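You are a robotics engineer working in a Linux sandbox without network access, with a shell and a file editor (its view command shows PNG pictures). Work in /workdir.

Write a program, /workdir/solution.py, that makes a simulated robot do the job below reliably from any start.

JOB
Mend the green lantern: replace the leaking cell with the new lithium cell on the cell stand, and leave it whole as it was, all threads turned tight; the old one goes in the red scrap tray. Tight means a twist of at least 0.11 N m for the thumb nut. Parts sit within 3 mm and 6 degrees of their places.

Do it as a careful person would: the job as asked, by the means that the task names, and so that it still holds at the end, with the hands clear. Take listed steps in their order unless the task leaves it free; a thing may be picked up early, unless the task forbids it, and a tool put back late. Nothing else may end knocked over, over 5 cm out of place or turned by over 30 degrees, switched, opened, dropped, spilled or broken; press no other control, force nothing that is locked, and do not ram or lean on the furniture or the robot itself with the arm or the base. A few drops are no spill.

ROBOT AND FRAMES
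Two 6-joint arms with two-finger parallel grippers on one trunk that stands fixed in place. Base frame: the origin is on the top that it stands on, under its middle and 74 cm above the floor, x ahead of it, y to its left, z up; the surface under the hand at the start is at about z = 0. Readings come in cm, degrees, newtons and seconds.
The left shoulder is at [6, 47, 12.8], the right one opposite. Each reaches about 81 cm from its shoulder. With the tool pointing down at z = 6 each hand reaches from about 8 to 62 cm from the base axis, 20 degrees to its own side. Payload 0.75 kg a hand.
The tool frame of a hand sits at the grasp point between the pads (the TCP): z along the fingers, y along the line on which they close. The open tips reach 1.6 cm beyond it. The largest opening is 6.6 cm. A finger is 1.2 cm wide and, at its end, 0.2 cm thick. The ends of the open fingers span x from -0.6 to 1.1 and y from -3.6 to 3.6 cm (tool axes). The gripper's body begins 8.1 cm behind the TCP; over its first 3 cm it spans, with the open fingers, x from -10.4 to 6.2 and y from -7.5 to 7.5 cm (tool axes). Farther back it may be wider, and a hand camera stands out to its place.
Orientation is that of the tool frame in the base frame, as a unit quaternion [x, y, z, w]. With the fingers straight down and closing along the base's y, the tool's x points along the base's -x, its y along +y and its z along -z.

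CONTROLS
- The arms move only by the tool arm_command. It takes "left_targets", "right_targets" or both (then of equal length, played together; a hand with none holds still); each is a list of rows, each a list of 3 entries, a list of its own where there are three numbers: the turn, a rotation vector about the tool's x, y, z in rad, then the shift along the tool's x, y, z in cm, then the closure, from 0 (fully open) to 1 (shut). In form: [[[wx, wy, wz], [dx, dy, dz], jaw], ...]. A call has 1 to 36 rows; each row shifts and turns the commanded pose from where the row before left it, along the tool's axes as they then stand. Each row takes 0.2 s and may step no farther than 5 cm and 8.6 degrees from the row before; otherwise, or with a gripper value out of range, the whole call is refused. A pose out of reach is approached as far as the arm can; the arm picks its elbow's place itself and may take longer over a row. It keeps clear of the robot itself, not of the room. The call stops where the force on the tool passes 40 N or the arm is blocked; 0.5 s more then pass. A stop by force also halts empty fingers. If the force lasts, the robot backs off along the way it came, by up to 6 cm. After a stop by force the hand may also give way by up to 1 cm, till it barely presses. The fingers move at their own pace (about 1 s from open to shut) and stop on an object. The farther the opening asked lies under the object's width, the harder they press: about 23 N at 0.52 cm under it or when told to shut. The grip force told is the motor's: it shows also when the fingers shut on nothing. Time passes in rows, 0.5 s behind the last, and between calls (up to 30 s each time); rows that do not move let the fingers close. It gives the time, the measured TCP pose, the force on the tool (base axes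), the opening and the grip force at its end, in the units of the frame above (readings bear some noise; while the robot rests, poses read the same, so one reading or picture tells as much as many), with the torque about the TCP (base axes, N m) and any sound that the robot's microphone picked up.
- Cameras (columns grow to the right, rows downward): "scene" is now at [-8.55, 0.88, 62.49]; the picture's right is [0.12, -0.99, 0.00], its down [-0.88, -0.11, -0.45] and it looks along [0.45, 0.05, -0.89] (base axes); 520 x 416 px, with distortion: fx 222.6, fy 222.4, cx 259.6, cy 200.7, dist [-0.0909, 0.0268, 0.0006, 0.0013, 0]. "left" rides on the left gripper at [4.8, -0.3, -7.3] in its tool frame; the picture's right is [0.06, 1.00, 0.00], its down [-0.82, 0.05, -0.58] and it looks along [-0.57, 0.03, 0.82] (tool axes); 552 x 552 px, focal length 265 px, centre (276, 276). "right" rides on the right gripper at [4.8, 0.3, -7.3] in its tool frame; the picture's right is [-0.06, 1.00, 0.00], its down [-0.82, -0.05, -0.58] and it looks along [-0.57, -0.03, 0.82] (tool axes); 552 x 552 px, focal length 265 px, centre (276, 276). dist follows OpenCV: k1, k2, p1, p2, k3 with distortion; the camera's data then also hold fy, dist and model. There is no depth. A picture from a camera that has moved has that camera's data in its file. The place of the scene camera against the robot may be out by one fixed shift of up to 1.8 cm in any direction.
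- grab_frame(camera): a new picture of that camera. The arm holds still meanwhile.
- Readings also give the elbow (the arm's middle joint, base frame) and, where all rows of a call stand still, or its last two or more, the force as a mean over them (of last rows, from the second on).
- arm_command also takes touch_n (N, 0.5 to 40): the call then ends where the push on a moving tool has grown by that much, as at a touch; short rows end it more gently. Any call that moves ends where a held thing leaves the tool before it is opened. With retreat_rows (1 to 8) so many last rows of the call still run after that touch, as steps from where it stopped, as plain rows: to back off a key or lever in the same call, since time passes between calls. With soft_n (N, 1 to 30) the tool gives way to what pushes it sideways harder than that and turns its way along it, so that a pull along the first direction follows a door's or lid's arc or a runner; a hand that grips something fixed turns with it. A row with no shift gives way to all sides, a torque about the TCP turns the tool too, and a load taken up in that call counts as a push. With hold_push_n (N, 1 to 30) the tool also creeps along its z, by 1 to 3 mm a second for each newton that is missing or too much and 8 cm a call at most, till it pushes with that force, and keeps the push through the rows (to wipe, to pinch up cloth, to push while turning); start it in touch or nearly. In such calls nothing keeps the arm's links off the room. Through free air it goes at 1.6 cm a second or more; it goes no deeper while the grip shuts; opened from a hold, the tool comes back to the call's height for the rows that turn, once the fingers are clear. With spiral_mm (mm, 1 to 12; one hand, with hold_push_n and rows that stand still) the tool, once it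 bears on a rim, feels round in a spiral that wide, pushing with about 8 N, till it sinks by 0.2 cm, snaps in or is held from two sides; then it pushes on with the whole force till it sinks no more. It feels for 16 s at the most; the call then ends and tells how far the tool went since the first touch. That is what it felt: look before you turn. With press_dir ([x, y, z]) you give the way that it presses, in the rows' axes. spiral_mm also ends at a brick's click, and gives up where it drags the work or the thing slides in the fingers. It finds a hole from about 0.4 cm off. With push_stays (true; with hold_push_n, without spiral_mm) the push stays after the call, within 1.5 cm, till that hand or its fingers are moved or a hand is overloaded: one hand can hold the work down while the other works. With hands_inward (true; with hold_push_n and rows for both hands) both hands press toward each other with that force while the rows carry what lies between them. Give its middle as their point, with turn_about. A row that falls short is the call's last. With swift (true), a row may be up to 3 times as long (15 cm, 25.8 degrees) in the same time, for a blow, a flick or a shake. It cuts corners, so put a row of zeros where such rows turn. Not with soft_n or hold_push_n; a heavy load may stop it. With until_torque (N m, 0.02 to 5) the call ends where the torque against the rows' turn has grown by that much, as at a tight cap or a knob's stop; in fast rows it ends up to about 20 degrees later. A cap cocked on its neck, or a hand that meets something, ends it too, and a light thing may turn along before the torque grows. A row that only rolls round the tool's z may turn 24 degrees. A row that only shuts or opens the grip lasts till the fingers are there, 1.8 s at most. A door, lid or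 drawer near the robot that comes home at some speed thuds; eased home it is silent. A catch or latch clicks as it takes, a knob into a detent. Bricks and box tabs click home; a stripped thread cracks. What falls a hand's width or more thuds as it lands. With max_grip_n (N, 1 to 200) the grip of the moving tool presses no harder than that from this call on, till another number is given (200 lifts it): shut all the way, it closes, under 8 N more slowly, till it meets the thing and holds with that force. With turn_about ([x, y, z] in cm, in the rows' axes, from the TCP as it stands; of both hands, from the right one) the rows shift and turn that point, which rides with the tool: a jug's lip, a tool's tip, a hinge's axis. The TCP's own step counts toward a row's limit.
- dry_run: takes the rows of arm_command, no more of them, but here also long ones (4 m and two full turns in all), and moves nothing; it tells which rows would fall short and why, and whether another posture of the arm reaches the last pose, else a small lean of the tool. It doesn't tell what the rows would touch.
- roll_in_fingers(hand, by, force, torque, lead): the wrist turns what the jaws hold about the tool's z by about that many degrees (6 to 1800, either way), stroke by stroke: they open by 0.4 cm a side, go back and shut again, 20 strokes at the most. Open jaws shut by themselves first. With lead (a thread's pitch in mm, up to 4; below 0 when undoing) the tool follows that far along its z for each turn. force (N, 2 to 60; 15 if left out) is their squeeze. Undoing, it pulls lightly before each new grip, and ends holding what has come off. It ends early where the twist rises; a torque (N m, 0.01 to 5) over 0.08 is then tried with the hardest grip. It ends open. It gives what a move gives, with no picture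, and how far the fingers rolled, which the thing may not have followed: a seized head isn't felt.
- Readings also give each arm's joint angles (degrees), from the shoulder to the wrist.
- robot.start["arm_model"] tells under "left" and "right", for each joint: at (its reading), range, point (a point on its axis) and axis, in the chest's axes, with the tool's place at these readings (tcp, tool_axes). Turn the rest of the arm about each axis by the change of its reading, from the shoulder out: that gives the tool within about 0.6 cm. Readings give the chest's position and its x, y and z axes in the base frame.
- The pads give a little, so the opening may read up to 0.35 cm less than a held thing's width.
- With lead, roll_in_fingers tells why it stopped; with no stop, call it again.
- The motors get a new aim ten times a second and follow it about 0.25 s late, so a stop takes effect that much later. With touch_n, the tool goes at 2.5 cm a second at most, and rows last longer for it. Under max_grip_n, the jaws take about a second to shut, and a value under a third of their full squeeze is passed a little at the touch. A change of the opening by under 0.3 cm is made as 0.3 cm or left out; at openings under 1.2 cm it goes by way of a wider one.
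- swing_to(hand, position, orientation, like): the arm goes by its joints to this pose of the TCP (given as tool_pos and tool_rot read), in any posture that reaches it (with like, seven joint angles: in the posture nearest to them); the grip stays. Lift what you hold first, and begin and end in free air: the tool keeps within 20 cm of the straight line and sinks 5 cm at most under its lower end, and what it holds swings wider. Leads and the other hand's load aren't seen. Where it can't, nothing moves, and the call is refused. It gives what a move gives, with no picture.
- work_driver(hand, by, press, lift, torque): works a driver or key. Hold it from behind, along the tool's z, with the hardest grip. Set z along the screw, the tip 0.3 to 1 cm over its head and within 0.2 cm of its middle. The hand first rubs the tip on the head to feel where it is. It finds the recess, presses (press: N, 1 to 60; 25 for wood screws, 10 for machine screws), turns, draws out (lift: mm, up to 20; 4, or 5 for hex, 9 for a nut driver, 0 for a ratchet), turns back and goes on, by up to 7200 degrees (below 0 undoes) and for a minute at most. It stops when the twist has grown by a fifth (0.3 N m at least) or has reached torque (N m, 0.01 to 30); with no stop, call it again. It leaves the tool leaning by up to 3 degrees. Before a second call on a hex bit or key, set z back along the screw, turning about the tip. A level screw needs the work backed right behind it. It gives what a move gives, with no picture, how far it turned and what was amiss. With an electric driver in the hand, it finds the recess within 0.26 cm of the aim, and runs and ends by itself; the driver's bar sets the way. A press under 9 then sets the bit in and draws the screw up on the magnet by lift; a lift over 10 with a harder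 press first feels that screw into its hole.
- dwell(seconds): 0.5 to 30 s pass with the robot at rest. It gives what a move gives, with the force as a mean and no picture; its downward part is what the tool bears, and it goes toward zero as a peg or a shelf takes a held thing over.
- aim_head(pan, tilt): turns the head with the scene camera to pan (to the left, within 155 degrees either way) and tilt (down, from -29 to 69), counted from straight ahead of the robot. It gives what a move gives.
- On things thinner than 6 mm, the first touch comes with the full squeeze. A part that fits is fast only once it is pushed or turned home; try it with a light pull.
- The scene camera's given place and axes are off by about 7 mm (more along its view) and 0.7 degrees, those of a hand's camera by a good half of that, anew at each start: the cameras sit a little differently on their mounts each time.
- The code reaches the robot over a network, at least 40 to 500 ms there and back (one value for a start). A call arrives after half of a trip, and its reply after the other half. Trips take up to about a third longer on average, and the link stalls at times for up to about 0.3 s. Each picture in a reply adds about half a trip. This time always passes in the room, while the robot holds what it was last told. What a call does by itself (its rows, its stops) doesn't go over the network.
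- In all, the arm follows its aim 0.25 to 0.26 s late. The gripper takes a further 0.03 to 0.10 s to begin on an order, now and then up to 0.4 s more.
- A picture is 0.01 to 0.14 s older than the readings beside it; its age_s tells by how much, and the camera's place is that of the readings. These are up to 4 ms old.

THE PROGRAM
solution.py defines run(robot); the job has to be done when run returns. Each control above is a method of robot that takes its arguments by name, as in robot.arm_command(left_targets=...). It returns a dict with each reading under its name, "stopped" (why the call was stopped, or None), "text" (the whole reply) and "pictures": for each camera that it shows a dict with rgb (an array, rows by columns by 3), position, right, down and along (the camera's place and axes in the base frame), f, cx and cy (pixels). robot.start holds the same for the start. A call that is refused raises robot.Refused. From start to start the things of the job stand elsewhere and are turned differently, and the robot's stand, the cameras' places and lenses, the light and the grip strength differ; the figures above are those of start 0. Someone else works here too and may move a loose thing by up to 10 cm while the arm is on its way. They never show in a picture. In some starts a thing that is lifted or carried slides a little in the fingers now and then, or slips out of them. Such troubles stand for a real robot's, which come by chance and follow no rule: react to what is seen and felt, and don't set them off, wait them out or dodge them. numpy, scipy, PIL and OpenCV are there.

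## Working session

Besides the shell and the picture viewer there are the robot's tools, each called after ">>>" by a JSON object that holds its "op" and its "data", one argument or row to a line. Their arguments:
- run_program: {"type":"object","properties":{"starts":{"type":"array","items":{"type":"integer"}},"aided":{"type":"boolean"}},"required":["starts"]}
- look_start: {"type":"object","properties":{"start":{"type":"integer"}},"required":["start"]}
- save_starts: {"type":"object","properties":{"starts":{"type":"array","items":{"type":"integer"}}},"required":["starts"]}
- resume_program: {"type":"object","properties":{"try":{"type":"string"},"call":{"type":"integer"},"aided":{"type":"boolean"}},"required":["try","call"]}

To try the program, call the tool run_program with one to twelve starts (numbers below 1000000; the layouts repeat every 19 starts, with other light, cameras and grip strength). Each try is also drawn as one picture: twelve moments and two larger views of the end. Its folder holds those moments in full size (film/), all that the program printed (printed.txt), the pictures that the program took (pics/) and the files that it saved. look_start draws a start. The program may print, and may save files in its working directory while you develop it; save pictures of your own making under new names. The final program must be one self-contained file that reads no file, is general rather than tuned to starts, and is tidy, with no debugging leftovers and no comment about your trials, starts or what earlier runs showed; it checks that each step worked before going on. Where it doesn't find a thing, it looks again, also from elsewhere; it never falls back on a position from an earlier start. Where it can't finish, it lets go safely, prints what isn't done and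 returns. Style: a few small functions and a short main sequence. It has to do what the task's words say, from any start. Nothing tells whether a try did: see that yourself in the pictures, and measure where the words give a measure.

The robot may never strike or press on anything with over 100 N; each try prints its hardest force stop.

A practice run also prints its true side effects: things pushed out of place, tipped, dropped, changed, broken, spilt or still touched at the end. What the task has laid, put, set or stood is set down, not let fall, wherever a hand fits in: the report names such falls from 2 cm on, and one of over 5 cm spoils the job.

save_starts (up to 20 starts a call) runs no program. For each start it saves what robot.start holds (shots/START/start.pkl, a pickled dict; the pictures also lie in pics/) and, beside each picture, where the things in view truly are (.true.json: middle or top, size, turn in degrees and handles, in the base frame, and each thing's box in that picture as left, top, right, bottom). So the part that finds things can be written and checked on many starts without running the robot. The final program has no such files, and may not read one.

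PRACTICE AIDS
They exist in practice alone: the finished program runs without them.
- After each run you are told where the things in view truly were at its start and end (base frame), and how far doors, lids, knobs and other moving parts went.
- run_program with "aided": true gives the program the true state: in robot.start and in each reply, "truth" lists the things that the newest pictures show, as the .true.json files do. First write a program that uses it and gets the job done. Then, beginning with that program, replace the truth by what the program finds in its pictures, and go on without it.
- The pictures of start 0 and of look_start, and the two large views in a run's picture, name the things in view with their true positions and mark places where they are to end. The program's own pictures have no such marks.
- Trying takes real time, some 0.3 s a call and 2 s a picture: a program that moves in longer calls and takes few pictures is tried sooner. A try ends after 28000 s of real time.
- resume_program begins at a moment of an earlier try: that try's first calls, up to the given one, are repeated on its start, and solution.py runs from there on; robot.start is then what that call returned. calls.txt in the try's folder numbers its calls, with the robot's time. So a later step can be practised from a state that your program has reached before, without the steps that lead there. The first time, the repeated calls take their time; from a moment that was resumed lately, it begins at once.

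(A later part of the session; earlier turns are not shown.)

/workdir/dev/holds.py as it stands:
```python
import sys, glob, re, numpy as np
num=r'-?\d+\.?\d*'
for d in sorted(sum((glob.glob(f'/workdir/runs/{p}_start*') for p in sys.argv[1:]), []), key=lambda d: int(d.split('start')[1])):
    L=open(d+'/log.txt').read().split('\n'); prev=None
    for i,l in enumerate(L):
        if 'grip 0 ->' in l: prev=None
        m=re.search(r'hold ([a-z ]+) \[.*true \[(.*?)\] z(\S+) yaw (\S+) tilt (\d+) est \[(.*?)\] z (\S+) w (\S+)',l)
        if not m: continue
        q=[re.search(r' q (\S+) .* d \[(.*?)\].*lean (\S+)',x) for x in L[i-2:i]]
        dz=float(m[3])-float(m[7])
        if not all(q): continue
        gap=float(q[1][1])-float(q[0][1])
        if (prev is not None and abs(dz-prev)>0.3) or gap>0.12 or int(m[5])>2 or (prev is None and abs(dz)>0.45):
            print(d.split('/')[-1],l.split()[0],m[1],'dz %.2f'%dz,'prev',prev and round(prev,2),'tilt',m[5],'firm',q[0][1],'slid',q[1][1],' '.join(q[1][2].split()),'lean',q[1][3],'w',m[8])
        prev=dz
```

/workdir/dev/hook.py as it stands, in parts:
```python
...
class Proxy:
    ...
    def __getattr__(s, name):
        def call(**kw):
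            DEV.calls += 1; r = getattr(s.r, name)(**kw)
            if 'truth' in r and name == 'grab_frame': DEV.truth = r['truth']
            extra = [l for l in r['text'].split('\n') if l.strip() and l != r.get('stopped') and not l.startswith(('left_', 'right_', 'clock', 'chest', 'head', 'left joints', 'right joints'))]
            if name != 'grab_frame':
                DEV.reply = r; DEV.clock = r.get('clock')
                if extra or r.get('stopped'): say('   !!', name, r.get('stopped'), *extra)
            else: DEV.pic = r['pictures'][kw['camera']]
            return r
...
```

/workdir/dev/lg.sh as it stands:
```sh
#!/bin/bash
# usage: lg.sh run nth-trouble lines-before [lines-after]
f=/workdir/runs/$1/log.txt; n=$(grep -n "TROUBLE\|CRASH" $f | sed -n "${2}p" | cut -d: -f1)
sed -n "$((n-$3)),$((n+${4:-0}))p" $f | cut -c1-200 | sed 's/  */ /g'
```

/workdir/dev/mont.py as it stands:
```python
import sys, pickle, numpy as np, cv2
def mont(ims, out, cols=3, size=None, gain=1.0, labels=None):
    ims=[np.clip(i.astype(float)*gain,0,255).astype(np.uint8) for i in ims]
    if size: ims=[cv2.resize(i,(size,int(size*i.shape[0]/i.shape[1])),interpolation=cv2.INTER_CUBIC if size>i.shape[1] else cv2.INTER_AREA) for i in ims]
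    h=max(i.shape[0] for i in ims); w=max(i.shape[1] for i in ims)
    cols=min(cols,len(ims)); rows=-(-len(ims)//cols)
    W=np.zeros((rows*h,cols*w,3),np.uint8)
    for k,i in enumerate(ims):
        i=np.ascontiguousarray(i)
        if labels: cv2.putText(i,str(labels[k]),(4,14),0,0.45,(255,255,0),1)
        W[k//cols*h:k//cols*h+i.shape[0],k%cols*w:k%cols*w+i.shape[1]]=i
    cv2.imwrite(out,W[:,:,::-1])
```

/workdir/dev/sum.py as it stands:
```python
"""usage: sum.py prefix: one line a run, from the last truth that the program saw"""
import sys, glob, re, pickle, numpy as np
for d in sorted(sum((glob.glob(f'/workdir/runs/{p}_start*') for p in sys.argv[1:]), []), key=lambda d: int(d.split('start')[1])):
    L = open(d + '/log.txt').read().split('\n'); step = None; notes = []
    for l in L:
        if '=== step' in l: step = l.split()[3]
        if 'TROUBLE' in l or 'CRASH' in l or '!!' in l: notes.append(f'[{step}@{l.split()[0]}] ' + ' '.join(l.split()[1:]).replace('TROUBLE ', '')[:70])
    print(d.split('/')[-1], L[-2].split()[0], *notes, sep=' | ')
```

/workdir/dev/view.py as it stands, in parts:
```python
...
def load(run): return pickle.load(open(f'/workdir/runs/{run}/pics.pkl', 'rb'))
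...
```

>>> {"op": "run_program", "data": {
  "starts": [11,12,13,14,15,16,17,18],
  "aided": true
}}

```text
start 11: the program ran to its end; ended at 1281 s after 677 calls; force stops 1, the hardest at 40 N; side effects: none; picture: runs/025_start11/film.png
truly, at the start (base frame, cm): lantern base middle [31.9, 3.2, 7.6], turned -103.0 degrees; lithium cell middle [19.8, 1.7, 3.3], turned -132.0 degrees; cell cover middle [31.9, 3.2, 5.9], turned -103.0 degrees; reflector disc middle [31.9, 3.2, 8.1], turned -103.0 degrees; diode tower middle [31.9, 3.2, 10.3], turned -103.0 degrees; lantern globe middle [31.9, 3.2, 10.1], turned -103.0 degrees; lantern hood middle [31.9, 3.2, 13.0], turned -103.0 degrees; thumb nut middle [31.9, 3.2, 14.8], turned -103.0 degrees; red scrap tray top [32.5, -25.0, 0.4], turned -90.0 degrees; travel adapter middle [45.0, 12.0, 2.3], turned -82.0 degrees; scrap tray middle [32.5, -25.0, 1.4], turned -90.0 degrees; cell stand middle [32.0, 25.0, 1.0], turned -90.0 degrees; leaflet middle [58.9, 1.3, 13.3], turned -91.0 degrees; light bulb middle [25.0, -48.0, 2.9], turned -8.0 degrees
truly, at the end (base frame, cm): lantern base middle [31.8, 3.3, 7.6], turned -104.0 degrees; cell cover middle [31.8, 3.2, 5.9], turned -104.0 degrees; reflector disc middle [31.8, 3.2, 8.1], turned -104.0 degrees; lantern globe middle [31.8, 3.1, 10.1], turned -104.0 degrees; lantern hood middle [31.8, 3.3, 13.0], turned -104.0 degrees; thumb nut middle [31.8, 3.3, 14.8], turned -28.0 degrees; leaking cell middle [31.3, -28.2, 3.7], turned 88.0 degrees; red scrap tray top [32.5, -25.0, 0.4], turned -90.0 degrees; light bulb middle [25.0, -48.0, 2.9], turned -8.0 degrees; scrap tray middle [32.5, -25.0, 1.4], turned -90.0 degrees;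 cell stand middle [32.0, 25.0, 1.0], turned -90.0 degrees; travel adapter middle [45.0, 12.0, 2.3], turned -82.0 degrees
Trying to put the thumb nut on the rod: the thumb nut has moved.
Trying to turn the thumb nut tight: the left arm was stopped: stopped in row 1 (left hand): the force on the tool passed its limit at 40 N (the readings are from after the stop); the commanded pose is now the measured one.
The lantern is mended.

start 12: the program ran to its end; ended at 894 s after 478 calls; force stops 0; side effects: none; picture: runs/025_start12/film.png
truly, at the start (base frame, cm): lantern base middle [17.3, 12.8, 7.6], turned -78.0 degrees; lithium cell middle [39.8, 10.1, 3.3], turned -3.0 degrees; cell cover middle [17.3, 12.8, 5.9], turned -78.0 degrees; reflector disc middle [17.3, 12.8, 8.1], turned -78.0 degrees; lantern globe middle [17.3, 12.8, 10.1], turned -78.0 degrees; lantern hood middle [17.3, 12.8, 13.0], turned -78.0 degrees; thumb nut middle [17.3, 12.8, 14.8], turned -78.0 degrees; red scrap tray top [32.7, -1.5, 0.4], turned -173.0 degrees; light bulb middle [25.0, -43.0, 2.9], turned -8.0 degrees; cell stand middle [32.0, 30.0, 1.0], turned -90.0 degrees; travel adapter middle [45.0, 17.0, 2.3], turned -82.0 degrees; scrap tray middle [32.7, -1.5, 1.4], turned -173.0 degrees
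truly, at the end (base frame, cm): lantern base middle [18.4, 10.6, 7.6], turned -77.0 degrees; cell cover middle [18.5, 10.7, 5.9], turned -77.0 degrees; reflector disc middle [18.4, 10.7, 8.1], turned -80.0 degrees; lantern globe middle [18.5, 10.6, 10.1], turned -78.0 degrees; lantern hood middle [18.5, 10.7, 13.0], turned -79.0 degrees; thumb nut middle [18.4, 10.6, 14.8], turned -38.0 degrees; leaking cell middle [29.5, -0.8, 3.7], turned 116.0 degrees; light bulb middle [25.0, -43.0, 2.9], turned -8.0 degrees; cell stand middle [32.0, 30.0, 1.0], turned -90.0 degrees; travel adapter middle [45.0, 17.0, 2.3], turned -82.0 degrees
The lantern is mended.

start 13: the program ran to its end; ended at 1399 s after 677 calls; force stops 0; side effects: none; picture: runs/025_start13/film.png
truly, at the start (base frame, cm): lantern base middle [30.8, 2.8, 7.6], turned -128.0 degrees; lithium cell middle [44.8, -4.2, 3.3], turned 69.0 degrees; cell cover middle [30.8, 2.8, 5.9], turned -128.0 degrees; reflector disc middle [30.8, 2.8, 8.1], turned -128.0 degrees; diode tower middle [30.8, 2.8, 10.3], turned -128.0 degrees; lantern globe middle [30.8, 2.8, 10.1], turned -128.0 degrees; lantern hood middle [30.8, 2.8, 13.0], turned -128.0 degrees; thumb nut middle [30.8, 2.8, 14.8], turned -128.0 degrees; red scrap tray top [32.5, -30.0, 0.4], turned -90.0 degrees; cell stand middle [32.0, 20.0, 1.0], turned -90.0 degrees; travel adapter middle [45.0, 7.0, 2.3], turned -82.0 degrees; scrap tray middle [32.5, -30.0, 1.4], turned -90.0 degrees; leaflet middle [61.1, -1.0, 13.3], turned -84.0 degrees
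truly, at the end (base frame, cm): lantern base middle [30.8, 2.9, 7.6], turned -129.0 degrees; cell cover middle [30.7, 2.9, 5.9], turned -129.0 degrees; reflector disc middle [30.8, 2.9, 8.1], turned -128.0 degrees; lantern globe middle [30.7, 3.0, 10.1], turned -128.0 degrees; lantern hood middle [30.8, 2.9, 13.0], turned -128.0 degrees; thumb nut middle [30.8, 2.9, 14.8], turned -121.0 degrees; leaking cell middle [31.3, -33.2, 3.7], turned 29.0 degrees; red scrap tray top [32.5, -30.0, 0.4], turned -90.0 degrees; light bulb middle [25.0, -53.0, 2.9], turned -8.0 degrees; scrap tray middle [32.5, -30.0, 1.4], turned -90.0 degrees; cell stand middle [32.0, 20.0, 1.0], turned -90.0 degrees
The lantern is mended.

start 14: the program ran to its end; ended at 1346 s after 660 calls; force stops 0; side effects: none; picture: runs/025_start14/film.png
truly, at the start (base frame, cm): lantern base middle [35.7, 7.1, 7.6], turned -67.0 degrees; lithium cell middle [17.3, 1.6, 3.3], turned 140.0 degrees; cell cover middle [35.7, 7.1, 5.9], turned -67.0 degrees; reflector disc middle [35.7, 7.1, 8.1], turned -67.0 degrees; diode tower middle [35.7, 7.1, 10.3], turned -67.0 degrees; lantern globe middle [35.7, 7.1, 10.1], turned -67.0 degrees; lantern hood middle [35.7, 7.1, 13.0], turned -67.0 degrees; thumb nut middle [35.7, 7.1, 14.8], turned -67.0 degrees; red scrap tray top [40.0, -7.7, 0.4], turned 14.0 degrees; scrap tray middle [40.0, -7.7, 1.4], turned 14.0 degrees; cell stand middle [32.0, 20.0, 1.0], turned -90.0 degrees; travel adapter middle [45.0, 7.0, 2.3], turned -82.0 degrees; leaflet middle [60.9, 3.3, 13.3], turned -87.0 degrees
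truly, at the end (base frame, cm): lantern base middle [35.6, 7.2, 7.6], turned -65.0 degrees; cell cover middle [35.6, 7.2, 5.9], turned -65.0 degrees; reflector disc middle [35.6, 7.2, 8.1], turned -68.0 degrees; lantern globe middle [35.6, 7.2, 10.1], turned -66.0 degrees; lantern hood middle [35.6, 7.1, 13.0], turned -66.0 degrees; thumb nut middle [35.6, 7.2, 14.8], turned -28.0 degrees; leaking cell middle [37.8, -8.8, 3.7], turned 47.0 degrees; red scrap tray top [40.0, -7.7, 0.4], turned 14.0 degrees; light bulb middle [25.0, -53.0, 2.9], turned -8.0 degrees; cell stand middle [32.0, 20.0, 1.0], turned -90.0 degrees
The lantern is mended.

start 15: the program ran to its end; ended at 1153 s after 575 calls; force stops 0; side effects: none; picture: runs/025_start15/film.png
truly, at the start (base frame, cm): lantern base middle [30.8, 0.0, 7.6], turned -109.0 degrees; lithium cell middle [19.9, 0.9, 3.3], turned -175.0 degrees; cell cover middle [30.8, 0.0, 5.9], turned -109.0 degrees; reflector disc middle [30.8, 0.0, 8.1], turned -109.0 degrees; lantern globe middle [30.8, 0.0, 10.1], turned -109.0 degrees; lantern hood middle [30.8, 0.0, 13.0], turned -109.0 degrees; thumb nut middle [30.8, 0.0, 14.8], turned -109.0 degrees; red scrap tray top [27.5, -35.0, 0.4], turned -90.0 degrees; travel adapter middle [40.0, 2.0, 2.3], turned -82.0 degrees; cell stand middle [27.0, 15.0, 1.0], turned -90.0 degrees; leaflet middle [54.8, -13.1, 13.3], turned -90.0 degrees; scrap tray middle [27.5, -35.0, 1.4], turned -90.0 degrees
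truly, at the end (base frame, cm): lantern base middle [30.9, 0.2, 7.6], turned -109.0 degrees; lithium cell middle [30.3, -1.7, 3.8], turned -180.0 degrees; cell cover middle [30.9, 0.2, 5.9], turned -109.0 degrees; reflector disc middle [30.9, 0.2, 8.1], turned -109.0 degrees; lantern globe middle [30.8, 0.3, 10.1], turned -109.0 degrees; lantern hood middle [30.9, 0.2, 13.0], turned -109.0 degrees; thumb nut middle [30.9, 0.2, 14.8], turned -153.0 degrees; leaking cell middle [26.5, -38.0, 3.7], turned -156.0 degrees; red scrap tray top [27.5, -35.0, 0.4], turned -90.0 degrees; light bulb middle [20.0, -58.0, 2.9], turned -8.0 degrees; scrap tray middle [27.5, -35.0, 1.4], turned -90.0 degrees; cell stand middle [27.0, 15.0, 1.0], turned -90.0 degrees; leaflet middle [54.8, -13.1, 13.3], turned -90.0 degrees
The lantern is mended.

start 16: the program ran to its end; ended at 1040 s after 565 calls; force stops 0; side effects: none; picture: runs/025_start16/film.png
truly, at the start (base frame, cm): lantern base middle [43.6, 20.2, 7.6], turned -57.0 degrees; lithium cell middle [22.8, 3.9, 3.3], turned -50.0 degrees; cell cover middle [43.6, 20.2, 5.9], turned -57.0 degrees; reflector disc middle [43.6, 20.2, 8.1], turned -57.0 degrees; diode tower middle [43.6, 20.2, 10.3], turned -57.0 degrees; lantern globe middle [43.6, 20.2, 10.1], turned -57.0 degrees; lantern hood middle [43.6, 20.2, 13.0], turned -57.0 degrees; thumb nut middle [43.6, 20.2, 14.8], turned -57.0 degrees; red scrap tray top [31.8, -13.3, 0.4], turned -139.0 degrees; scrap tray middle [31.8, -13.3, 1.4], turned -139.0 degrees; cell stand middle [32.0, 15.0, 1.0], turned -90.0 degrees; travel adapter middle [45.0, 2.0, 2.3], turned -82.0 degrees; leaflet middle [61.1, -14.9, 13.3], turned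 -94.0 degrees
truly, at the end (base frame, cm): lantern base middle [45.4, 19.6, 7.6], turned -46.0 degrees; cell cover middle [45.4, 19.6, 5.9], turned -47.0 degrees; reflector disc middle [45.4, 19.6, 8.1], turned -48.0 degrees; diode tower middle [45.4, 19.6, 10.2], turned -48.0 degrees; lantern globe middle [45.4, 19.6, 10.1], turned -47.0 degrees; lantern hood middle [45.3, 19.6, 13.0], turned -47.0 degrees; thumb nut middle [45.4, 19.6, 14.8], turned -13.0 degrees; leaking cell middle [30.3, -16.3, 3.7], turned 92.0 degrees; red scrap tray top [31.8, -13.3, 0.4], turned -139.0 degrees; light bulb middle [25.0, -58.0, 2.9], turned -8.0 degrees; scrap tray middle [31.8, -13.3, 1.4], turned -139.0 degrees; cell stand middle [32.0, 15.0, 1.0], turned -90.0 degrees; leaflet middle [61.1, -14.9, 13.3], turned -94.0 degrees
The lantern is mended.

start 17: the program ran to its end; ended at 927 s after 489 calls; force stops 0; side effects: none; picture: runs/025_start17/film.png
truly, at the start (base frame, cm): lantern base middle [16.0, 15.0, 7.6], turned -48.0 degrees; lithium cell middle [38.8, 9.2, 3.3], turned -141.0 degrees; cell cover middle [16.0, 15.0, 5.9], turned -48.0 degrees; reflector disc middle [16.0, 15.0, 8.1], turned -48.0 degrees; lantern globe middle [16.0, 15.0, 10.1], turned -48.0 degrees; lantern hood middle [16.0, 15.0, 13.0], turned -48.0 degrees; thumb nut middle [16.0, 15.0, 14.8], turned -48.0 degrees; red scrap tray top [25.4, -5.0, 0.4], turned -7.0 degrees; light bulb middle [25.0, -58.0, 2.9], turned -8.0 degrees; cell stand middle [32.0, 15.0, 1.0], turned -90.0 degrees
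truly, at the end (base frame, cm): lantern base middle [16.0, 13.4, 7.6], turned -43.0 degrees; cell cover middle [16.0, 13.4, 5.9], turned -43.0 degrees; reflector disc middle [16.0, 13.4, 8.1], turned -44.0 degrees; lantern globe middle [16.0, 13.4, 10.1], turned -45.0 degrees; lantern hood middle [16.0, 13.4, 13.0], turned -46.0 degrees; thumb nut middle [16.0, 13.4, 14.8], turned 0.0 degrees; leaking cell middle [22.6, -3.7, 3.7], turned 109.0 degrees; red scrap tray top [25.4, -5.0, 0.4], turned -7.0 degrees; light bulb middle [25.0, -58.0, 2.9], turned -8.0 degrees; cell stand middle [32.0, 15.0, 1.0], turned -90.0 degrees
The lantern is mended.

start 18: the program ran to its end; ended at 1540 s after 649 calls; force stops 0; side effects: none; picture: runs/025_start18/film.png
truly, at the start (base frame, cm): lantern base middle [42.3, -8.7, 7.6], turned -20.0 degrees; lithium cell middle [32.0, 4.7, 3.3], turned -142.0 degrees; cell cover middle [42.3, -8.7, 5.9], turned -20.0 degrees; reflector disc middle [42.3, -8.7, 8.1], turned -20.0 degrees; diode tower middle [42.3, -8.7, 10.3], turned -20.0 degrees; lantern globe middle [42.3, -8.7, 10.1], turned -20.0 degrees; lantern hood middle [42.3, -8.7, 13.0], turned -20.0 degrees; thumb nut middle [42.3, -8.7, 14.8], turned -20.0 degrees; red scrap tray top [32.5, -30.0, 0.4], turned -90.0 degrees; scrap tray middle [32.5, -30.0, 1.4], turned -90.0 degrees; travel adapter middle [45.0, 7.0, 2.3], turned -82.0 degrees; cell stand middle [32.0, 20.0, 1.0], turned -90.0 degrees; light bulb middle [25.0, -53.0, 2.9], turned -8.0 degrees; leaflet middle [62.4, 3.3, 13.3], turned -92.0 degrees
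truly, at the end (base frame, cm): lantern base middle [42.5, -8.4, 7.6], turned -20.0 degrees; lithium cell middle [40.6, -7.7, 3.8], turned -20.0 degrees; lithium cell middle [44.5, -9.1, 3.8], turned -55.0 degrees; cell cover middle [42.4, -8.4, 5.9], turned -20.0 degrees; reflector disc middle [42.5, -8.4, 8.1], turned -20.0 degrees; diode tower middle [42.4, -8.4, 10.2], turned -20.0 degrees; lantern globe middle [42.5, -8.4, 10.1], turned -20.0 degrees; lantern hood middle [42.5, -8.4, 13.0], turned -21.0 degrees; thumb nut middle [42.5, -8.4, 14.8], turned -47.0 degrees; leaking cell middle [31.5, -32.9, 3.7], turned -152.0 degrees; red scrap tray top [32.5, -30.0, 0.4], turned -90.0 degrees; light bulb middle [25.0, -53.0, 2.9], turned -8.0 degrees; scrap tray middle [32.5, -30.0, 1.4], turned -90.0 degrees; cell stand middle [32.0, 20.0, 1.0], turned -90.0 degrees
The lantern is mended.
```

```bash
cd /workdir && python3 dev/sum.py 025; python3 dev/holds.py 025; dev/lg.sh 025_start11 2 45 25
```

```text
025_start11 | 677 | [8@472] the thumb nut has moved | [9@623] !! arm_command stopped in row 1 (left hand): the force on the tool pas | [9@623] the left arm was stopped: stopped in row 1 (left hand): the force on t | [9@624] !! arm_command None stops so far: 1, the hardest at 40 N | [9@625] !! arm_command None stops so far: 1, the hardest at 40 N | [9@626] !! arm_command None stops so far: 1, the hardest at 40 N | [9@627] !! arm_command None stops so far: 1, the hardest at 40 N | [9@628] !! arm_command None stops so far: 1, the hardest at 40 N | [9@629] !! dwell None stops so far: 1, the hardest at 40 N | [9@631] !! arm_command None stops so far: 1, the hardest at 40 N | [9@632] !! arm_command None stops so far: 1, the hardest at 40 N | [9@633] !! arm_command None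 stops so far: 1, the hardest at 40 N | [9@634] !! arm_command None stops so far: 1, the hardest at 40 N | [9@635] !! arm_command None stops so far: 1, the hardest at 40 N | [9@636] !! arm_command None stops so far: 1, the hardest at 40 N | [9@637] !! arm_command None stops so far: 1, the hardest at 40 N | [9@638] !! arm_command None stops so far: 1, the hardest at 40 N | [9@639] !! arm_command None stops so far: 1, the hardest at 40 N | [9@640] !! arm_command None stops so far: 1, the hardest at 40 N | [9@641] !! arm_command None stops so far: 1, the hardest at 40 N | [9@642] !! dwell None stops so far: 1, the hardest at 40 N | [10@644] !! arm_command None stops so far: 1, the hardest at 40 N | [10@645] !! arm_command None stops so far: 1, the hardest at 40 N | [10@646] !! arm_command None stops so far: 1, the hardest at 40 N | [10@647] !! arm_command None stops so far: 1, the hardest at 40 N | [10@648] !! dwell None stops so far: 1, the hardest at 40 N | [10@650] !! arm_command None stops so far: 1, the hardest at 40 N | [10@651] !! arm_command None stops so far: 1, the hardest at 40 N | [10@652] !! arm_command None stops so far: 1, the hardest at 40 N | [10@653] !! dwell None stops so far: 1, the hardest at 40 N | [10@655] !! arm_command None stops so far: 1, the hardest at 40 N | [10@656] !! arm_command None stops so far: 1, the hardest at 40 N | [10@657] !! arm_command None stops so far: 1, the hardest at 40 N | [10@658] !! arm_command None stops so far: 1, the hardest at 40 N | [10@659] !! dwell None stops so far: 1, the hardest at 40 N | [10@661] !! arm_command None stops so far: 1, the hardest at 40 N | [10@662] !! dwell None stops so far: 1, the hardest at 40 N | [10@664] !! arm_command None stops so far: 1, the hardest at 40 N | [10@665] !! arm_command None stops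 so far: 1, the hardest at 40 N | [10@666] !! arm_command None stops so far: 1, the hardest at 40 N | [10@667] !! arm_command None stops so far: 1, the hardest at 40 N | [10@668] !! arm_command None stops so far: 1, the hardest at 40 N | [10@669] !! arm_command None stops so far: 1, the hardest at 40 N | [10@670] !! dwell None stops so far: 1, the hardest at 40 N | [10@672] !! arm_command None stops so far: 1, the hardest at 40 N | [10@673] !! arm_command None stops so far: 1, the hardest at 40 N | [10@674] !! arm_command None stops so far: 1, the hardest at 40 N | [10@675] !! arm_command None stops so far: 1, the hardest at 40 N | [10@676] !! arm_command None stops so far: 1, the hardest at 40 N | [10@677] !! arm_command None stops so far: 1, the hardest at 40 N
025_start12 | 478
025_start13 | 677
025_start14 | 660
025_start15 | 575
025_start16 | 565
025_start17 | 489
025_start18 | 649
025_start11 332 leaking cell dz -0.68 prev None tilt 0 firm 0.34 slid 0.79 -0.03 -0.06 0.67 lean 1.05 w 1.66
025_start11 340 leaking cell dz -0.11 prev -0.68 tilt 0 firm 0.79 slid 0.85 -0.02 -0.02 0.04 lean 0.52 w 1.63
025_start11 380 new cell dz -0.04 prev -0.04 tilt 0 firm 0.65 slid 0.79 -0.03 -0.01 -0.05 lean 0.43 w 1.66
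025_start12 217 leaking cell dz 0.07 prev -0.03 tilt 1 firm 0.68 slid 0.91 0.08 -0.16 -0.26 lean 3.03 w 1.66
025_start13 273 leaking cell dz -0.03 prev None tilt 1 firm 0.8 slid 0.93 0.05 0.1 -0.27 lean 2.67 w 1.65
025_start13 338 leaking cell dz -0.46 prev None tilt 1 firm 0.56 slid 0.9 0.03 -0.04 0.49 lean 0.79 w 1.65
025_start13 346 leaking cell dz -0.32 prev -0.46 tilt 1 firm 0.66 slid 0.82 0.18 0.06 -0.26 lean 1.48 w 1.65
025_start13 373 new cell dz -0.62 prev None tilt 1 firm 0.33 slid 0.82 -0.04 -0.08 0.58 lean 0.54 w 1.65
025_start14 335 leaking cell dz 0.10 prev None tilt 1 firm 0.44 slid 0.87 0.02 -0.07 -0.64 lean 2.11 w 1.64
025_start15 277 leaking cell dz 0.22 prev -0.03 tilt 2 firm 0.5 slid 0.88 0.15 0.06 -0.32 lean 0.44 w 1.63
025_start17 326 cover dz 0.00 prev -0.15 tilt 0 firm 0.84 slid 1.0 -0.03 0.03 -0.02 lean 1.41 w 5.47
 585 measure lantern True [29.9 6.7 0. ] 63.6 None proud 0.06 true [30.0, 7.8] z0.0 yaw -115.0 tilt 0
 585 fit #109 n2 q 0.86 [29.95 6.73 14.18] d [ 0.05 0.02 -0.06] yaw 63.6 lean 0.07
 585 measure thumb nut True [29.95 6.73 14.24] 63.6 [ 0. 14.24] proud -0.06 true [30.0, 7.8] z14.1 yaw 154.0 tilt 0
 586 l move [29.95 6.73 16.79] err [-0.02 -0.08 -0.16] [-0.1 -0.2 1. ] F [1.0, 0.0, -0.2] w 4.51
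 587 l move [29.95 6.73 16.49] err [ 0.02 -0.1 -0.09] [-0. 0.1 0.3] F [1.0, -1.3, -0.3] w 4.51
 588 l grip 0 -> 2.89 32.5 [29.98 6.64 16.37]
 589 l roll 0 {'hold_push_n': 7} q7 173.4 [29.99 6.64 16.37] F [1.9, -3.0, 6.6] T [0.16 0.34 0. ] 2.89
 590 l roll 330.0 {'hold_push_n': 7, 'until_torque': 0.18} q7 -155.7 [30.16 6.6 16.31] F [1.2, -1.3, 4.6] T [-0.16 -0.11 0.01] 2.89
 591 l grip 4.5 -> 4.48 0.1 [30.11 6.63 16.23]
 592 l move [30.11 6.63 16.83] err [-0.16 0.26 -0.31] [ 0.2 -0.8 0.6] F [3.0, -3.2, 0.9] w 4.48
 593 l roll -329.1 {} q7 171.7 [29.86 6.83 16.59] F [-0.8, 1.3, -0.9] T [-0.06 -0.05 -0.04] 4.48
 595 fit #110 n14 q 0.83 [30.29 6.37 0.04] d [ 0.39 -0.33 0.04] yaw 57.48 lean 0.24
 595 measure lantern True [30.33 6.41 0. ] 57.48 None proud 0.04 true [30.3, 7.6] z0.0 yaw -121.0 tilt 0
 595 fit #110 n2 q 0.81 [30.28 6.48 14.08] d [-0.05 0.07 -0.06] yaw 57.48 lean 0.03
 595 measure thumb nut True [30.28 6.48 14.15] 57.48 [ 0. 14.15] proud -0.06 true [30.3, 7.6] z14.1 yaw -175.0 tilt 0
 596 l move [30.28 6.48 16.7 ] err [-0.19 -0.05 0.1 ] [-0.2 0.2 0.9] F [1.0, -0.9, 0.2] w 4.48
 597 l move [30.28 6.48 16.4 ] err [ 0.01 -0.11 0.01] [ 0. -0. 0.3] F [-0.1, -0.8, -0.2] w 4.48
 598 l grip 0 -> 2.77 33.1 [30.32 6.4 16.41]
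 599 l roll 0 {'hold_push_n': 7} q7 173.4 [30.33 6.36 16.4 ] F [1.8, -0.9, 2.5] T [0.12 0.24 0.02] 2.77
 600 l roll 172.24 {'hold_push_n': 7, 'until_torque': 0.18} q7 2.0 [30.4 6.46 16.36] F [2.1, -1.1, 6.5] T [0.04 0.28 0.02] 2.74
 601 l grip 4.5 -> 4.55 0.0 [30.43 6.44 16.22]
 602 l move [30.43 6.44 16.82] err [-0.1 0.09 -0. ] [-0. -0.1 0.9] F [0.3, -1.0, 0.4] w 4.55
 603 l roll -171.4 {} q7 171.6 [30.39 6.44 16.82] F [2.3, -1.2, -0.5] T [-0.01 0.01 -0.02] 4.55
 605 fit #111 n14 q 0.7 [30.52 6.42 0.02] d [0.19 0. 0.02] yaw 54.18 lean 0.78
 605 measure lantern True [30.68 6.35 0. ] 54.18 None proud 0.02 true [30.7, 7.5] z0.0 yaw -125.0 tilt 0
 605 fit #111 n2 q 0.81 [30.65 6.42 14.04] d [-0.03 0.08 -0.02] yaw 54.18 lean 0.03
 605 measure thumb nut True [30.65 6.42 14.06] 54.18 [ 0. 14.06] proud -0.02 true [30.7, 7.5] z14.0 yaw 12.0 tilt 0
 606 l move [30.65 6.42 16.61] err [-0.03 -0.08 -0.02] [-0. 0.4 1. ] F [-0.3, -0.3, -1.6] w 4.55
 607 l move [30.65 6.42 16.31] err [ 0.1 -0.04 -0.06] [ 0.2 -0. 0.3] F [0.3, -0.5, -0.5] w 4.55
 608 l grip 0 -> 2.85 33.0 [30.7 6.35 16.26]
 609 l roll 5 {'hold_push_n': 10} q7 168.7 [30.7 6.34 16.25] F [1.2, -3.6, 7.9] T [0.22 0.14 0.03] 2.85
 610 l roll 5 {'hold_push_n': 10} q7 163.4 [30.67 6.33 16.26] F [-0.1, -2.6, 8.4] T [0.19 0.18 0.02] 2.85
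 611 l roll 5 {'hold_push_n': 10} q7 158.6 [30.67 6.33 16.25] F [0.5, -2.8, 9.8] T [0.26 0.17 0.04] 2.81
 612 l roll 5 {'hold_push_n': 10} q7 153.8 [30.66 6.31 16.25] F [0.8, -2.6, 10.2] T [0.2 0.25 0.07] 2.81
 613 l roll 5 {'hold_push_n': 10} q7 148.8 [30.68 6.29 16.23] F [0.9, -3.3, 6.1] T [0.21 0.22 0.05] 2.89
 614 l roll 5 {'hold_push_n': 10} q7 144.0 [30.65 6.28 16.22] F [1.0, -4.5, 10.9] T [0.21 0.24 0.07] 2.85
 615 l roll 5 {'hold_push_n': 10} q7 138.5 [30.46 6.11 16.19] F [-1.9, 0.2, 2.7] T [-0.04 -0.07 -0.01] 2.74
 616 l roll 5 {'hold_push_n': 10} q7 133.9 [30.42 6.11 16.18] F [-1.6, -4.7, 12.6] T [0.19 0.28 0.08] 2.74
 617 l roll 5 {'hold_push_n': 10} q7 128.9 [30.39 6.13 16.17] F [-0.9, -4.9, 12.1] T [0.24 0.32 0.08] 2.74
 618 l roll 5 {'hold_push_n': 10} q7 124.0 [30.36 6.13 16.17] F [-3.3, -0.5, 11.6] T [-0.01 0.21 0.12] 2.74
 619 l roll 5 {'hold_push_n': 10} q7 118.9 [30.35 6.13 16.17] F [-1.1, -3.7, 7.0] T [0.12 0.23 0.09] 2.63
 620 l roll 5 {'hold_push_n': 10} q7 113.9 [30.28 6.05 16.17] F [-3.5, -3.2, 10.9] T [0.16 0.09 0.11] 2.55
 621 l roll 5 {'hold_push_n': 10} q7 109.2 [30.22 6.02 16.15] F [-3.6, -1.4, 11.4] T [0.15 0.16 0.19] 2.52
 622 l roll 5 {'hold_push_n': 10} q7 104.5 [30.21 6.02 16.16] F [-4.2, -1.7, 12.6] T [0.13 0.14 0.22] 2.52
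 623 !! arm_command stopped in row 1 (left hand): the force on the tool passed its limit at 40 N (the readings are from after the stop); the commanded pose is now the measured one stops so far: 1, 
 623 TROUBLE the left arm was stopped: stopped in row 1 (left hand): the force on the tool passed its limit at 40 N (the readings are from after the stop); the commanded pose is now the measured one
 624 !! arm_command None stops so far: 1, the hardest at 40 N
 624 l grip 3.87 -> 3.85 0.1 [30.14 6.02 16.18]
 625 !! arm_command None stops so far: 1, the hardest at 40 N
 625 l move [30.14 6.02 19.5 ] err [0.06 0.08 0.37] [ 0.3 -0.3 -0.1] F [-0.5, 1.1, -1.5] w 3.85
 626 !! arm_command None stops so far: 1, the hardest at 40 N
 626 r grip 6.35 -> 6.33 0.0 [ 31.91 -46.96 25.18]
 627 !! arm_command None stops so far: 1, the hardest at 40 N
 627 r move [ 31.91 -46.96 25.18] err [-0.01 -0. -0. ] [-0. 0. 0.] F [0.8, 0.0, -0.2] w 6.33
 627 === step 9 tighten_nut clock 1188.4
 628 !! arm_command None stops so far: 1, the hardest at 40 N
 628 l move [30.65 6.42 19.5 ] err [0.07 0.14 0.18] [-0.2 -0.1 0.1] F [1.6, -0.9, 0.0] w 3.85
 629 !! dwell None stops so far: 1, the hardest at 40 N
 630 fit #112 n14 q 0.91 [30.7 6.57 -0.02] d [ 0.02 0.22 -0.02] yaw 49.53 lean 0.29
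 630 measure lantern True [30.77 6.59 0. ] 49.53 None proud -0.02 true [30.8, 7.6] z0.0 yaw -129.0 tilt 0
 630 fit #112 n2 q 0.81 [30.74 6.61 14.03] d [-0.03 0.02 0.02] yaw 49.53 lean 0.05
 630 measure thumb nut True [30.74 6.61 14.01] 49.53 [ 0. 14.01] proud 0.02 true [30.8, 7.6] z14.0 yaw -51.0 tilt 0
 631 !! arm_command None stops so far: 1, the hardest at 40 N
 631 l grip 4.5 -> 4.48 0.1 [30.72 6.56 19.66]
 632 !! arm_command None stops so far: 1, the hardest at 40 N
 633 !! arm_command None stops so far: 1, the hardest at 40 N
 633 l move [30.74 6.61 19.5 ] err [ 0.03 0.04 -0.13] [-0. 0.1 0.2] F [-0.1, -0.8, -1.2] w 4.48
 634 !! arm_command None stops so far: 1, the hardest at 40 N
 634 l move [30.74 6.61 16.56] err [0.03 0.03 0.24] [0.2 0.3 0.1] F [2.4, -2.8, 2.1] w 4.48
 635 !! arm_command None stops so far: 1, the hardest at 40 N
 635 l move [30.74 6.61 16.26] err [ 0.01 -0. 0.31] [ 0.1 0.2 -0.1] F [0.2, 0.1, -0.2] w 4.48
```

```bash
cd /workdir && sed -i "s/'left joints', 'right joints'))\]/'left joints', 'right joints', 'stops so far'))]/" dev/hook.py && grep -n "roll\|grip 0\|TROUBLE\|=== step\|measure thumb" runs/025_start11/log.txt | awk -F: '$1>0' | tail -32 | cut -c1-190 | sed 's/  */ /g'; grep -n "" runs/025_start11/calls.txt | sed -n 620,626p | cut -c1-300
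```

```text
643: 590 l roll 330.0 {'hold_push_n': 7, 'until_torque': 0.18} q7 -155.7 [30.16 6.6 16.31] F [1.2, -1.3, 4.6] T [-0.16 -0.11 0.01] 2.89
646: 593 l roll -329.1 {} q7 171.7 [29.86 6.83 16.59] F [-0.8, 1.3, -0.9] T [-0.06 -0.05 -0.04] 4.48
650: 595 measure thumb nut True [30.28 6.48 14.15] 57.48 [ 0. 14.15] proud -0.06 true [30.3, 7.6] z14.1 yaw -175.0 tilt 0
653: 598 l grip 0 -> 2.77 33.1 [30.32 6.4 16.41]
654: 599 l roll 0 {'hold_push_n': 7} q7 173.4 [30.33 6.36 16.4 ] F [1.8, -0.9, 2.5] T [0.12 0.24 0.02] 2.77
655: 600 l roll 172.24 {'hold_push_n': 7, 'until_torque': 0.18} q7 2.0 [30.4 6.46 16.36] F [2.1, -1.1, 6.5] T [0.04 0.28 0.02] 2.74
658: 603 l roll -171.4 {} q7 171.6 [30.39 6.44 16.82] F [2.3, -1.2, -0.5] T [-0.01 0.01 -0.02] 4.55
662: 605 measure thumb nut True [30.65 6.42 14.06] 54.18 [ 0. 14.06] proud -0.02 true [30.7, 7.5] z14.0 yaw 12.0 tilt 0
665: 608 l grip 0 -> 2.85 33.0 [30.7 6.35 16.26]
666: 609 l roll 5 {'hold_push_n': 10} q7 168.7 [30.7 6.34 16.25] F [1.2, -3.6, 7.9] T [0.22 0.14 0.03] 2.85
667: 610 l roll 5 {'hold_push_n': 10} q7 163.4 [30.67 6.33 16.26] F [-0.1, -2.6, 8.4] T [0.19 0.18 0.02] 2.85
668: 611 l roll 5 {'hold_push_n': 10} q7 158.6 [30.67 6.33 16.25] F [0.5, -2.8, 9.8] T [0.26 0.17 0.04] 2.81
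669: 612 l roll 5 {'hold_push_n': 10} q7 153.8 [30.66 6.31 16.25] F [0.8, -2.6, 10.2] T [0.2 0.25 0.07] 2.81
670: 613 l roll 5 {'hold_push_n': 10} q7 148.8 [30.68 6.29 16.23] F [0.9, -3.3, 6.1] T [0.21 0.22 0.05] 2.89
671: 614 l roll 5 {'hold_push_n': 10} q7 144.0 [30.65 6.28 16.22] F [1.0, -4.5, 10.9] T [0.21 0.24 0.07] 2.85
672: 615 l roll 5 {'hold_push_n': 10} q7 138.5 [30.46 6.11 16.19] F [-1.9, 0.2, 2.7] T [-0.04 -0.07 -0.01] 2.74
673: 616 l roll 5 {'hold_push_n': 10} q7 133.9 [30.42 6.11 16.18] F [-1.6, -4.7, 12.6] T [0.19 0.28 0.08] 2.74
674: 617 l roll 5 {'hold_push_n': 10} q7 128.9 [30.39 6.13 16.17] F [-0.9, -4.9, 12.1] T [0.24 0.32 0.08] 2.74
675: 618 l roll 5 {'hold_push_n': 10} q7 124.0 [30.36 6.13 16.17] F [-3.3, -0.5, 11.6] T [-0.01 0.21 0.12] 2.74
676: 619 l roll 5 {'hold_push_n': 10} q7 118.9 [30.35 6.13 16.17] F [-1.1, -3.7, 7.0] T [0.12 0.23 0.09] 2.63
677: 620 l roll 5 {'hold_push_n': 10} q7 113.9 [30.28 6.05 16.17] F [-3.5, -3.2, 10.9] T [0.16 0.09 0.11] 2.55
678: 621 l roll 5 {'hold_push_n': 10} q7 109.2 [30.22 6.02 16.15] F [-3.6, -1.4, 11.4] T [0.15 0.16 0.19] 2.52
679: 622 l roll 5 {'hold_push_n': 10} q7 104.5 [30.21 6.02 16.16] F [-4.2, -1.7, 12.6] T [0.13 0.14 0.22] 2.52
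681: 623 TROUBLE the left arm was stopped: stopped in row 1 (left hand): the force on the tool passed its limit at 40 N (the readings are from after the stop); the commanded pose is now the 
690: 627 === step 9 tighten_nut clock 1188.4
697: 630 measure thumb nut True [30.74 6.61 14.01] 49.53 [ 0. 14.01] proud 0.02 true [30.8, 7.6] z14.0 yaw -51.0 tilt 0
710: 637 l grip 0 -> 2.66 33.4 [30.75 6.51 16.24]
712: 638 l roll 5 {'hold_push_n': 10} q7 169.9 [30.74 6.49 16.23] F [2.0, -3.0, 7.1] T [0.06 0.09 0.32] 2.66
718: 641 l roll -3.8 {} q7 171.0 [30.68 6.69 17.11] F [2.3, -2.6, 1.1] T [0.04 0.01 0. ] 4.48
723: 643 measure thumb nut True [30.75 6.48 14.01] 47.77 [ 0. 14.01] proud 0.02 true [30.8, 7.6] z14.0 yaw -54.0 tilt 0
724: 643 === step 10 put_lantern_back clock 1217.2
749: 657 l grip 0 -> 5.48 32.7 [30.79 6.26 14.16]
620:620 1179.7 s arm_command
621:621 1180.5 s arm_command
622:622 1181.3 s arm_command
623:623 1182.5 s arm_command
624:624 1183.5 s arm_command
625:625 1185.8 s arm_command
626:626 1186.8 s arm_command
```

```bash
cd /workdir && cat dev/view.py && grep -n "hold cover" runs/023_start7/log.txt | cut -c1-220 | sed 's/  */ /g' && python3 - <<'E'
import pickle
P=pickle.load(open('/workdir/runs/023_start7/pics.pkl','rb'))
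print([(i,p['call']) for i,p in enumerate(P) if p['load']=='cover'])
E
```

```text
"""usage: view.py run out.png n [n ...] [--crop half] [--nofit] [--size S] [--cols C]"""
import sys, pickle, numpy as np, cv2
exec(open('/workdir/dev/p1.py').read()); exec(open('/workdir/dev/p2.py').read())
sys.path.insert(0, '/workdir/dev')
from mont import mont
def load(run): return pickle.load(open(f'/workdir/runs/{run}/pics.pkl', 'rb'))
def mkview(p):
    rgb = cv2.imdecode(p['rgb'], 1)
    v = View(dict(rgb=rgb, f=p['f'], cx=p.get('cx', 276), cy=p.get('cy', 276)), p['pose'])
    v.clear = np.unpackbits(p['clear'])[:v.clear.size].reshape(v.clear.shape)
    return v
def draw(p, crop=None, fits=True, S=3, which=None, gain=1.3):
    v = mkview(p); im = cv2.resize(np.clip(v.rgb * gain, 0, 255).astype(np.uint8), None, fx=S, fy=S, interpolation=cv2.INTER_CUBIC); c = np.array([276, 276])
    cols = [(255, 255, 0), (255, 0, 255), (0, 255, 255), (255, 128, 0)]
    for k, f in enumerate(p['fits'] if which is None else [p['fits'][which]]):
        sh = [Solid(*s) for s in f['shape']]; ot = [([Solid(*s) for s in a], b) for a, b in f['others']]
        pts, _ = v.edges(sh, f['pose'], ot); px = v.pixels(apply(f['pose'], pts))
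        if len(px): c = np.clip(px, 0, 552).mean(0)
        if fits:
            for q in px: cv2.circle(im, tuple(np.round((q + 0.5) * S - 0.5).astype(int)), 1, cols[k % 4], -1)
    if crop:
        x, y = np.clip(c, crop, 552 - crop).astype(int); im = im[(y - crop) * S:(y + crop) * S, (x - crop) * S:(x + crop) * S]
    return np.ascontiguousarray(im[::-1, ::-1])
if __name__ == '__main__':
    import argparse
    ap = argparse.ArgumentParser(); ap.add_argument('run'); ap.add_argument('out'); ap.add_argument('n', type=int, nargs='+')
    ap.add_argument('--crop', type=int); ap.add_argument('--nofit', action='store_true'); ap.add_argument('--size', type=int, default=500); ap.add_argument('--cols', type=int, default=3); ap.add_argument('--which', type=int); ap.add_argument('--gain', type=float, default=1.3)
    a = ap.parse_args(); P = load(a.run)
    mont([draw(P[n], a.crop, not a.nofit, which=a.which, gain=a.gain) for n in a.n], a.out, a.cols, a.size, labels=[f"#{n} " + ' '.join('%.2f' % f['quality'] for f in P[n]['fits']) for n in a.n])
236: 225 hold cover [0.24 0. 0.98] axis [0.16 0.14] true [16.8, 1.6] z5.7 yaw -160.0 tilt 1 est [16.47 1.66 7.48] z 5.78 w 5.52
242: 230 hold cover [0.24 0. 0.98] axis [0.16 0.14] true [21.1, 22.2] z2.2 yaw -59.0 tilt 1 est [20.54 22.73 3.88] z 2.18 w 5.52
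452: 436 hold cover [ 0.36 -0. 0.94] axis [-0.17 0.03] true [20.8, 22.6] z1.7 yaw -59.0 tilt 1 est [20.37 23.01 3.4 ] z 1.7 w 5.52
457: 440 hold cover [ 0.36 -0. 0.94] axis [-0.17 0.03] true [13.1, 0.3] z15.7 yaw -160.0 tilt 0 est [12.75 0.27 18.21] z 16.51 w 5.52
463: 444 hold cover [ 0.36 -0. 0.94] axis [-0.17 0.03] true [16.9, 1.6] z12.3 yaw -160.0 tilt 0 est [16.55 1.59 14.71] z 13.01 w 5.52
475: 455 hold cover [ 0.36 -0. 0.94] axis [-0.17 0.03] true [16.9, 1.6] z5.1 yaw -160.0 tilt 0 est [16.47 1.59 7.4 ] z 5.7 w 5.52
482: 461 hold cover [ 0.36 -0. 0.94] axis [-0.17 0.03] true [16.9, 1.7] z4.7 yaw -160.0 tilt 0 est [16.42 1.72 6.9 ] z 5.2 w 5.52
488: 466 hold cover [ 0.36 -0. 0.94] axis [-0.17 0.03] true [16.9, 1.6] z4.8 yaw -160.0 tilt 0 est [16.47 1.66 7.05] z 5.35 w 5.52
498: 475 hold cover [ 0.36 -0. 0.94] axis [-0.17 0.03] true [17.0, 1.6] z5.1 yaw -160.0 tilt 1 est [16.64 1.61 7.29] z 5.59 w 5.52
506: 482 hold cover [ 0.36 -0. 0.94] axis [-0.17 0.03] true [16.9, 1.7] z4.7 yaw -160.0 tilt 1 est [16.5 1.74 6.95] z 5.25 w 5.52
514: 489 hold cover [ 0.36 -0. 0.94] axis [-0.17 0.03] true [17.0, 1.8] z5.0 yaw -160.0 tilt 1 est [16.62 1.77 7.24] z 5.54 w 5.52
525: 499 hold cover [ 0.36 -0. 0.94] axis [-0.17 0.03] true [16.9, 1.6] z4.9 yaw -160.0 tilt 1 est [16.47 1.54 7.16] z 5.46 w 5.52
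531: 504 hold cover [ 0.36 -0. 0.94] axis [-0.17 0.03] true [16.9, 1.8] z4.8 yaw -160.0 tilt 1 est [16.49 1.77 7.02] z 5.32 w 5.52
546: 518 hold cover [ 0.36 -0. 0.94] axis [-0.17 0.03] true [21.9, 21.7] z1.5 yaw -58.0 tilt 1 est [21.5 22.06 3.68] z 1.98 w 5.52
585: 557 hold cover [ 0.29 -0. 0.95] axis [-0.05 0.01] true [22.3, 21.5] z1.8 yaw -57.0 tilt 0 est [21.78 21.86 3.51] z 1.81 w 5.52
[(39, 225), (40, 230), (82, 436), (83, 440), (84, 444), (85, 455), (86, 461), (87, 466), (88, 475), (89, 482), (90, 489), (91, 499), (92, 504), (93, 518), (101, 557), (102, 561), (103, 571), (104, 580), (105, 589), (106, 598)]
```

```bash
cd /workdir && python3 dev/view.py 023_start7 /tmp/a.png 82 83 93 101 102 103 --size 480 --which 0 && echo ok
```

```text
ok
```

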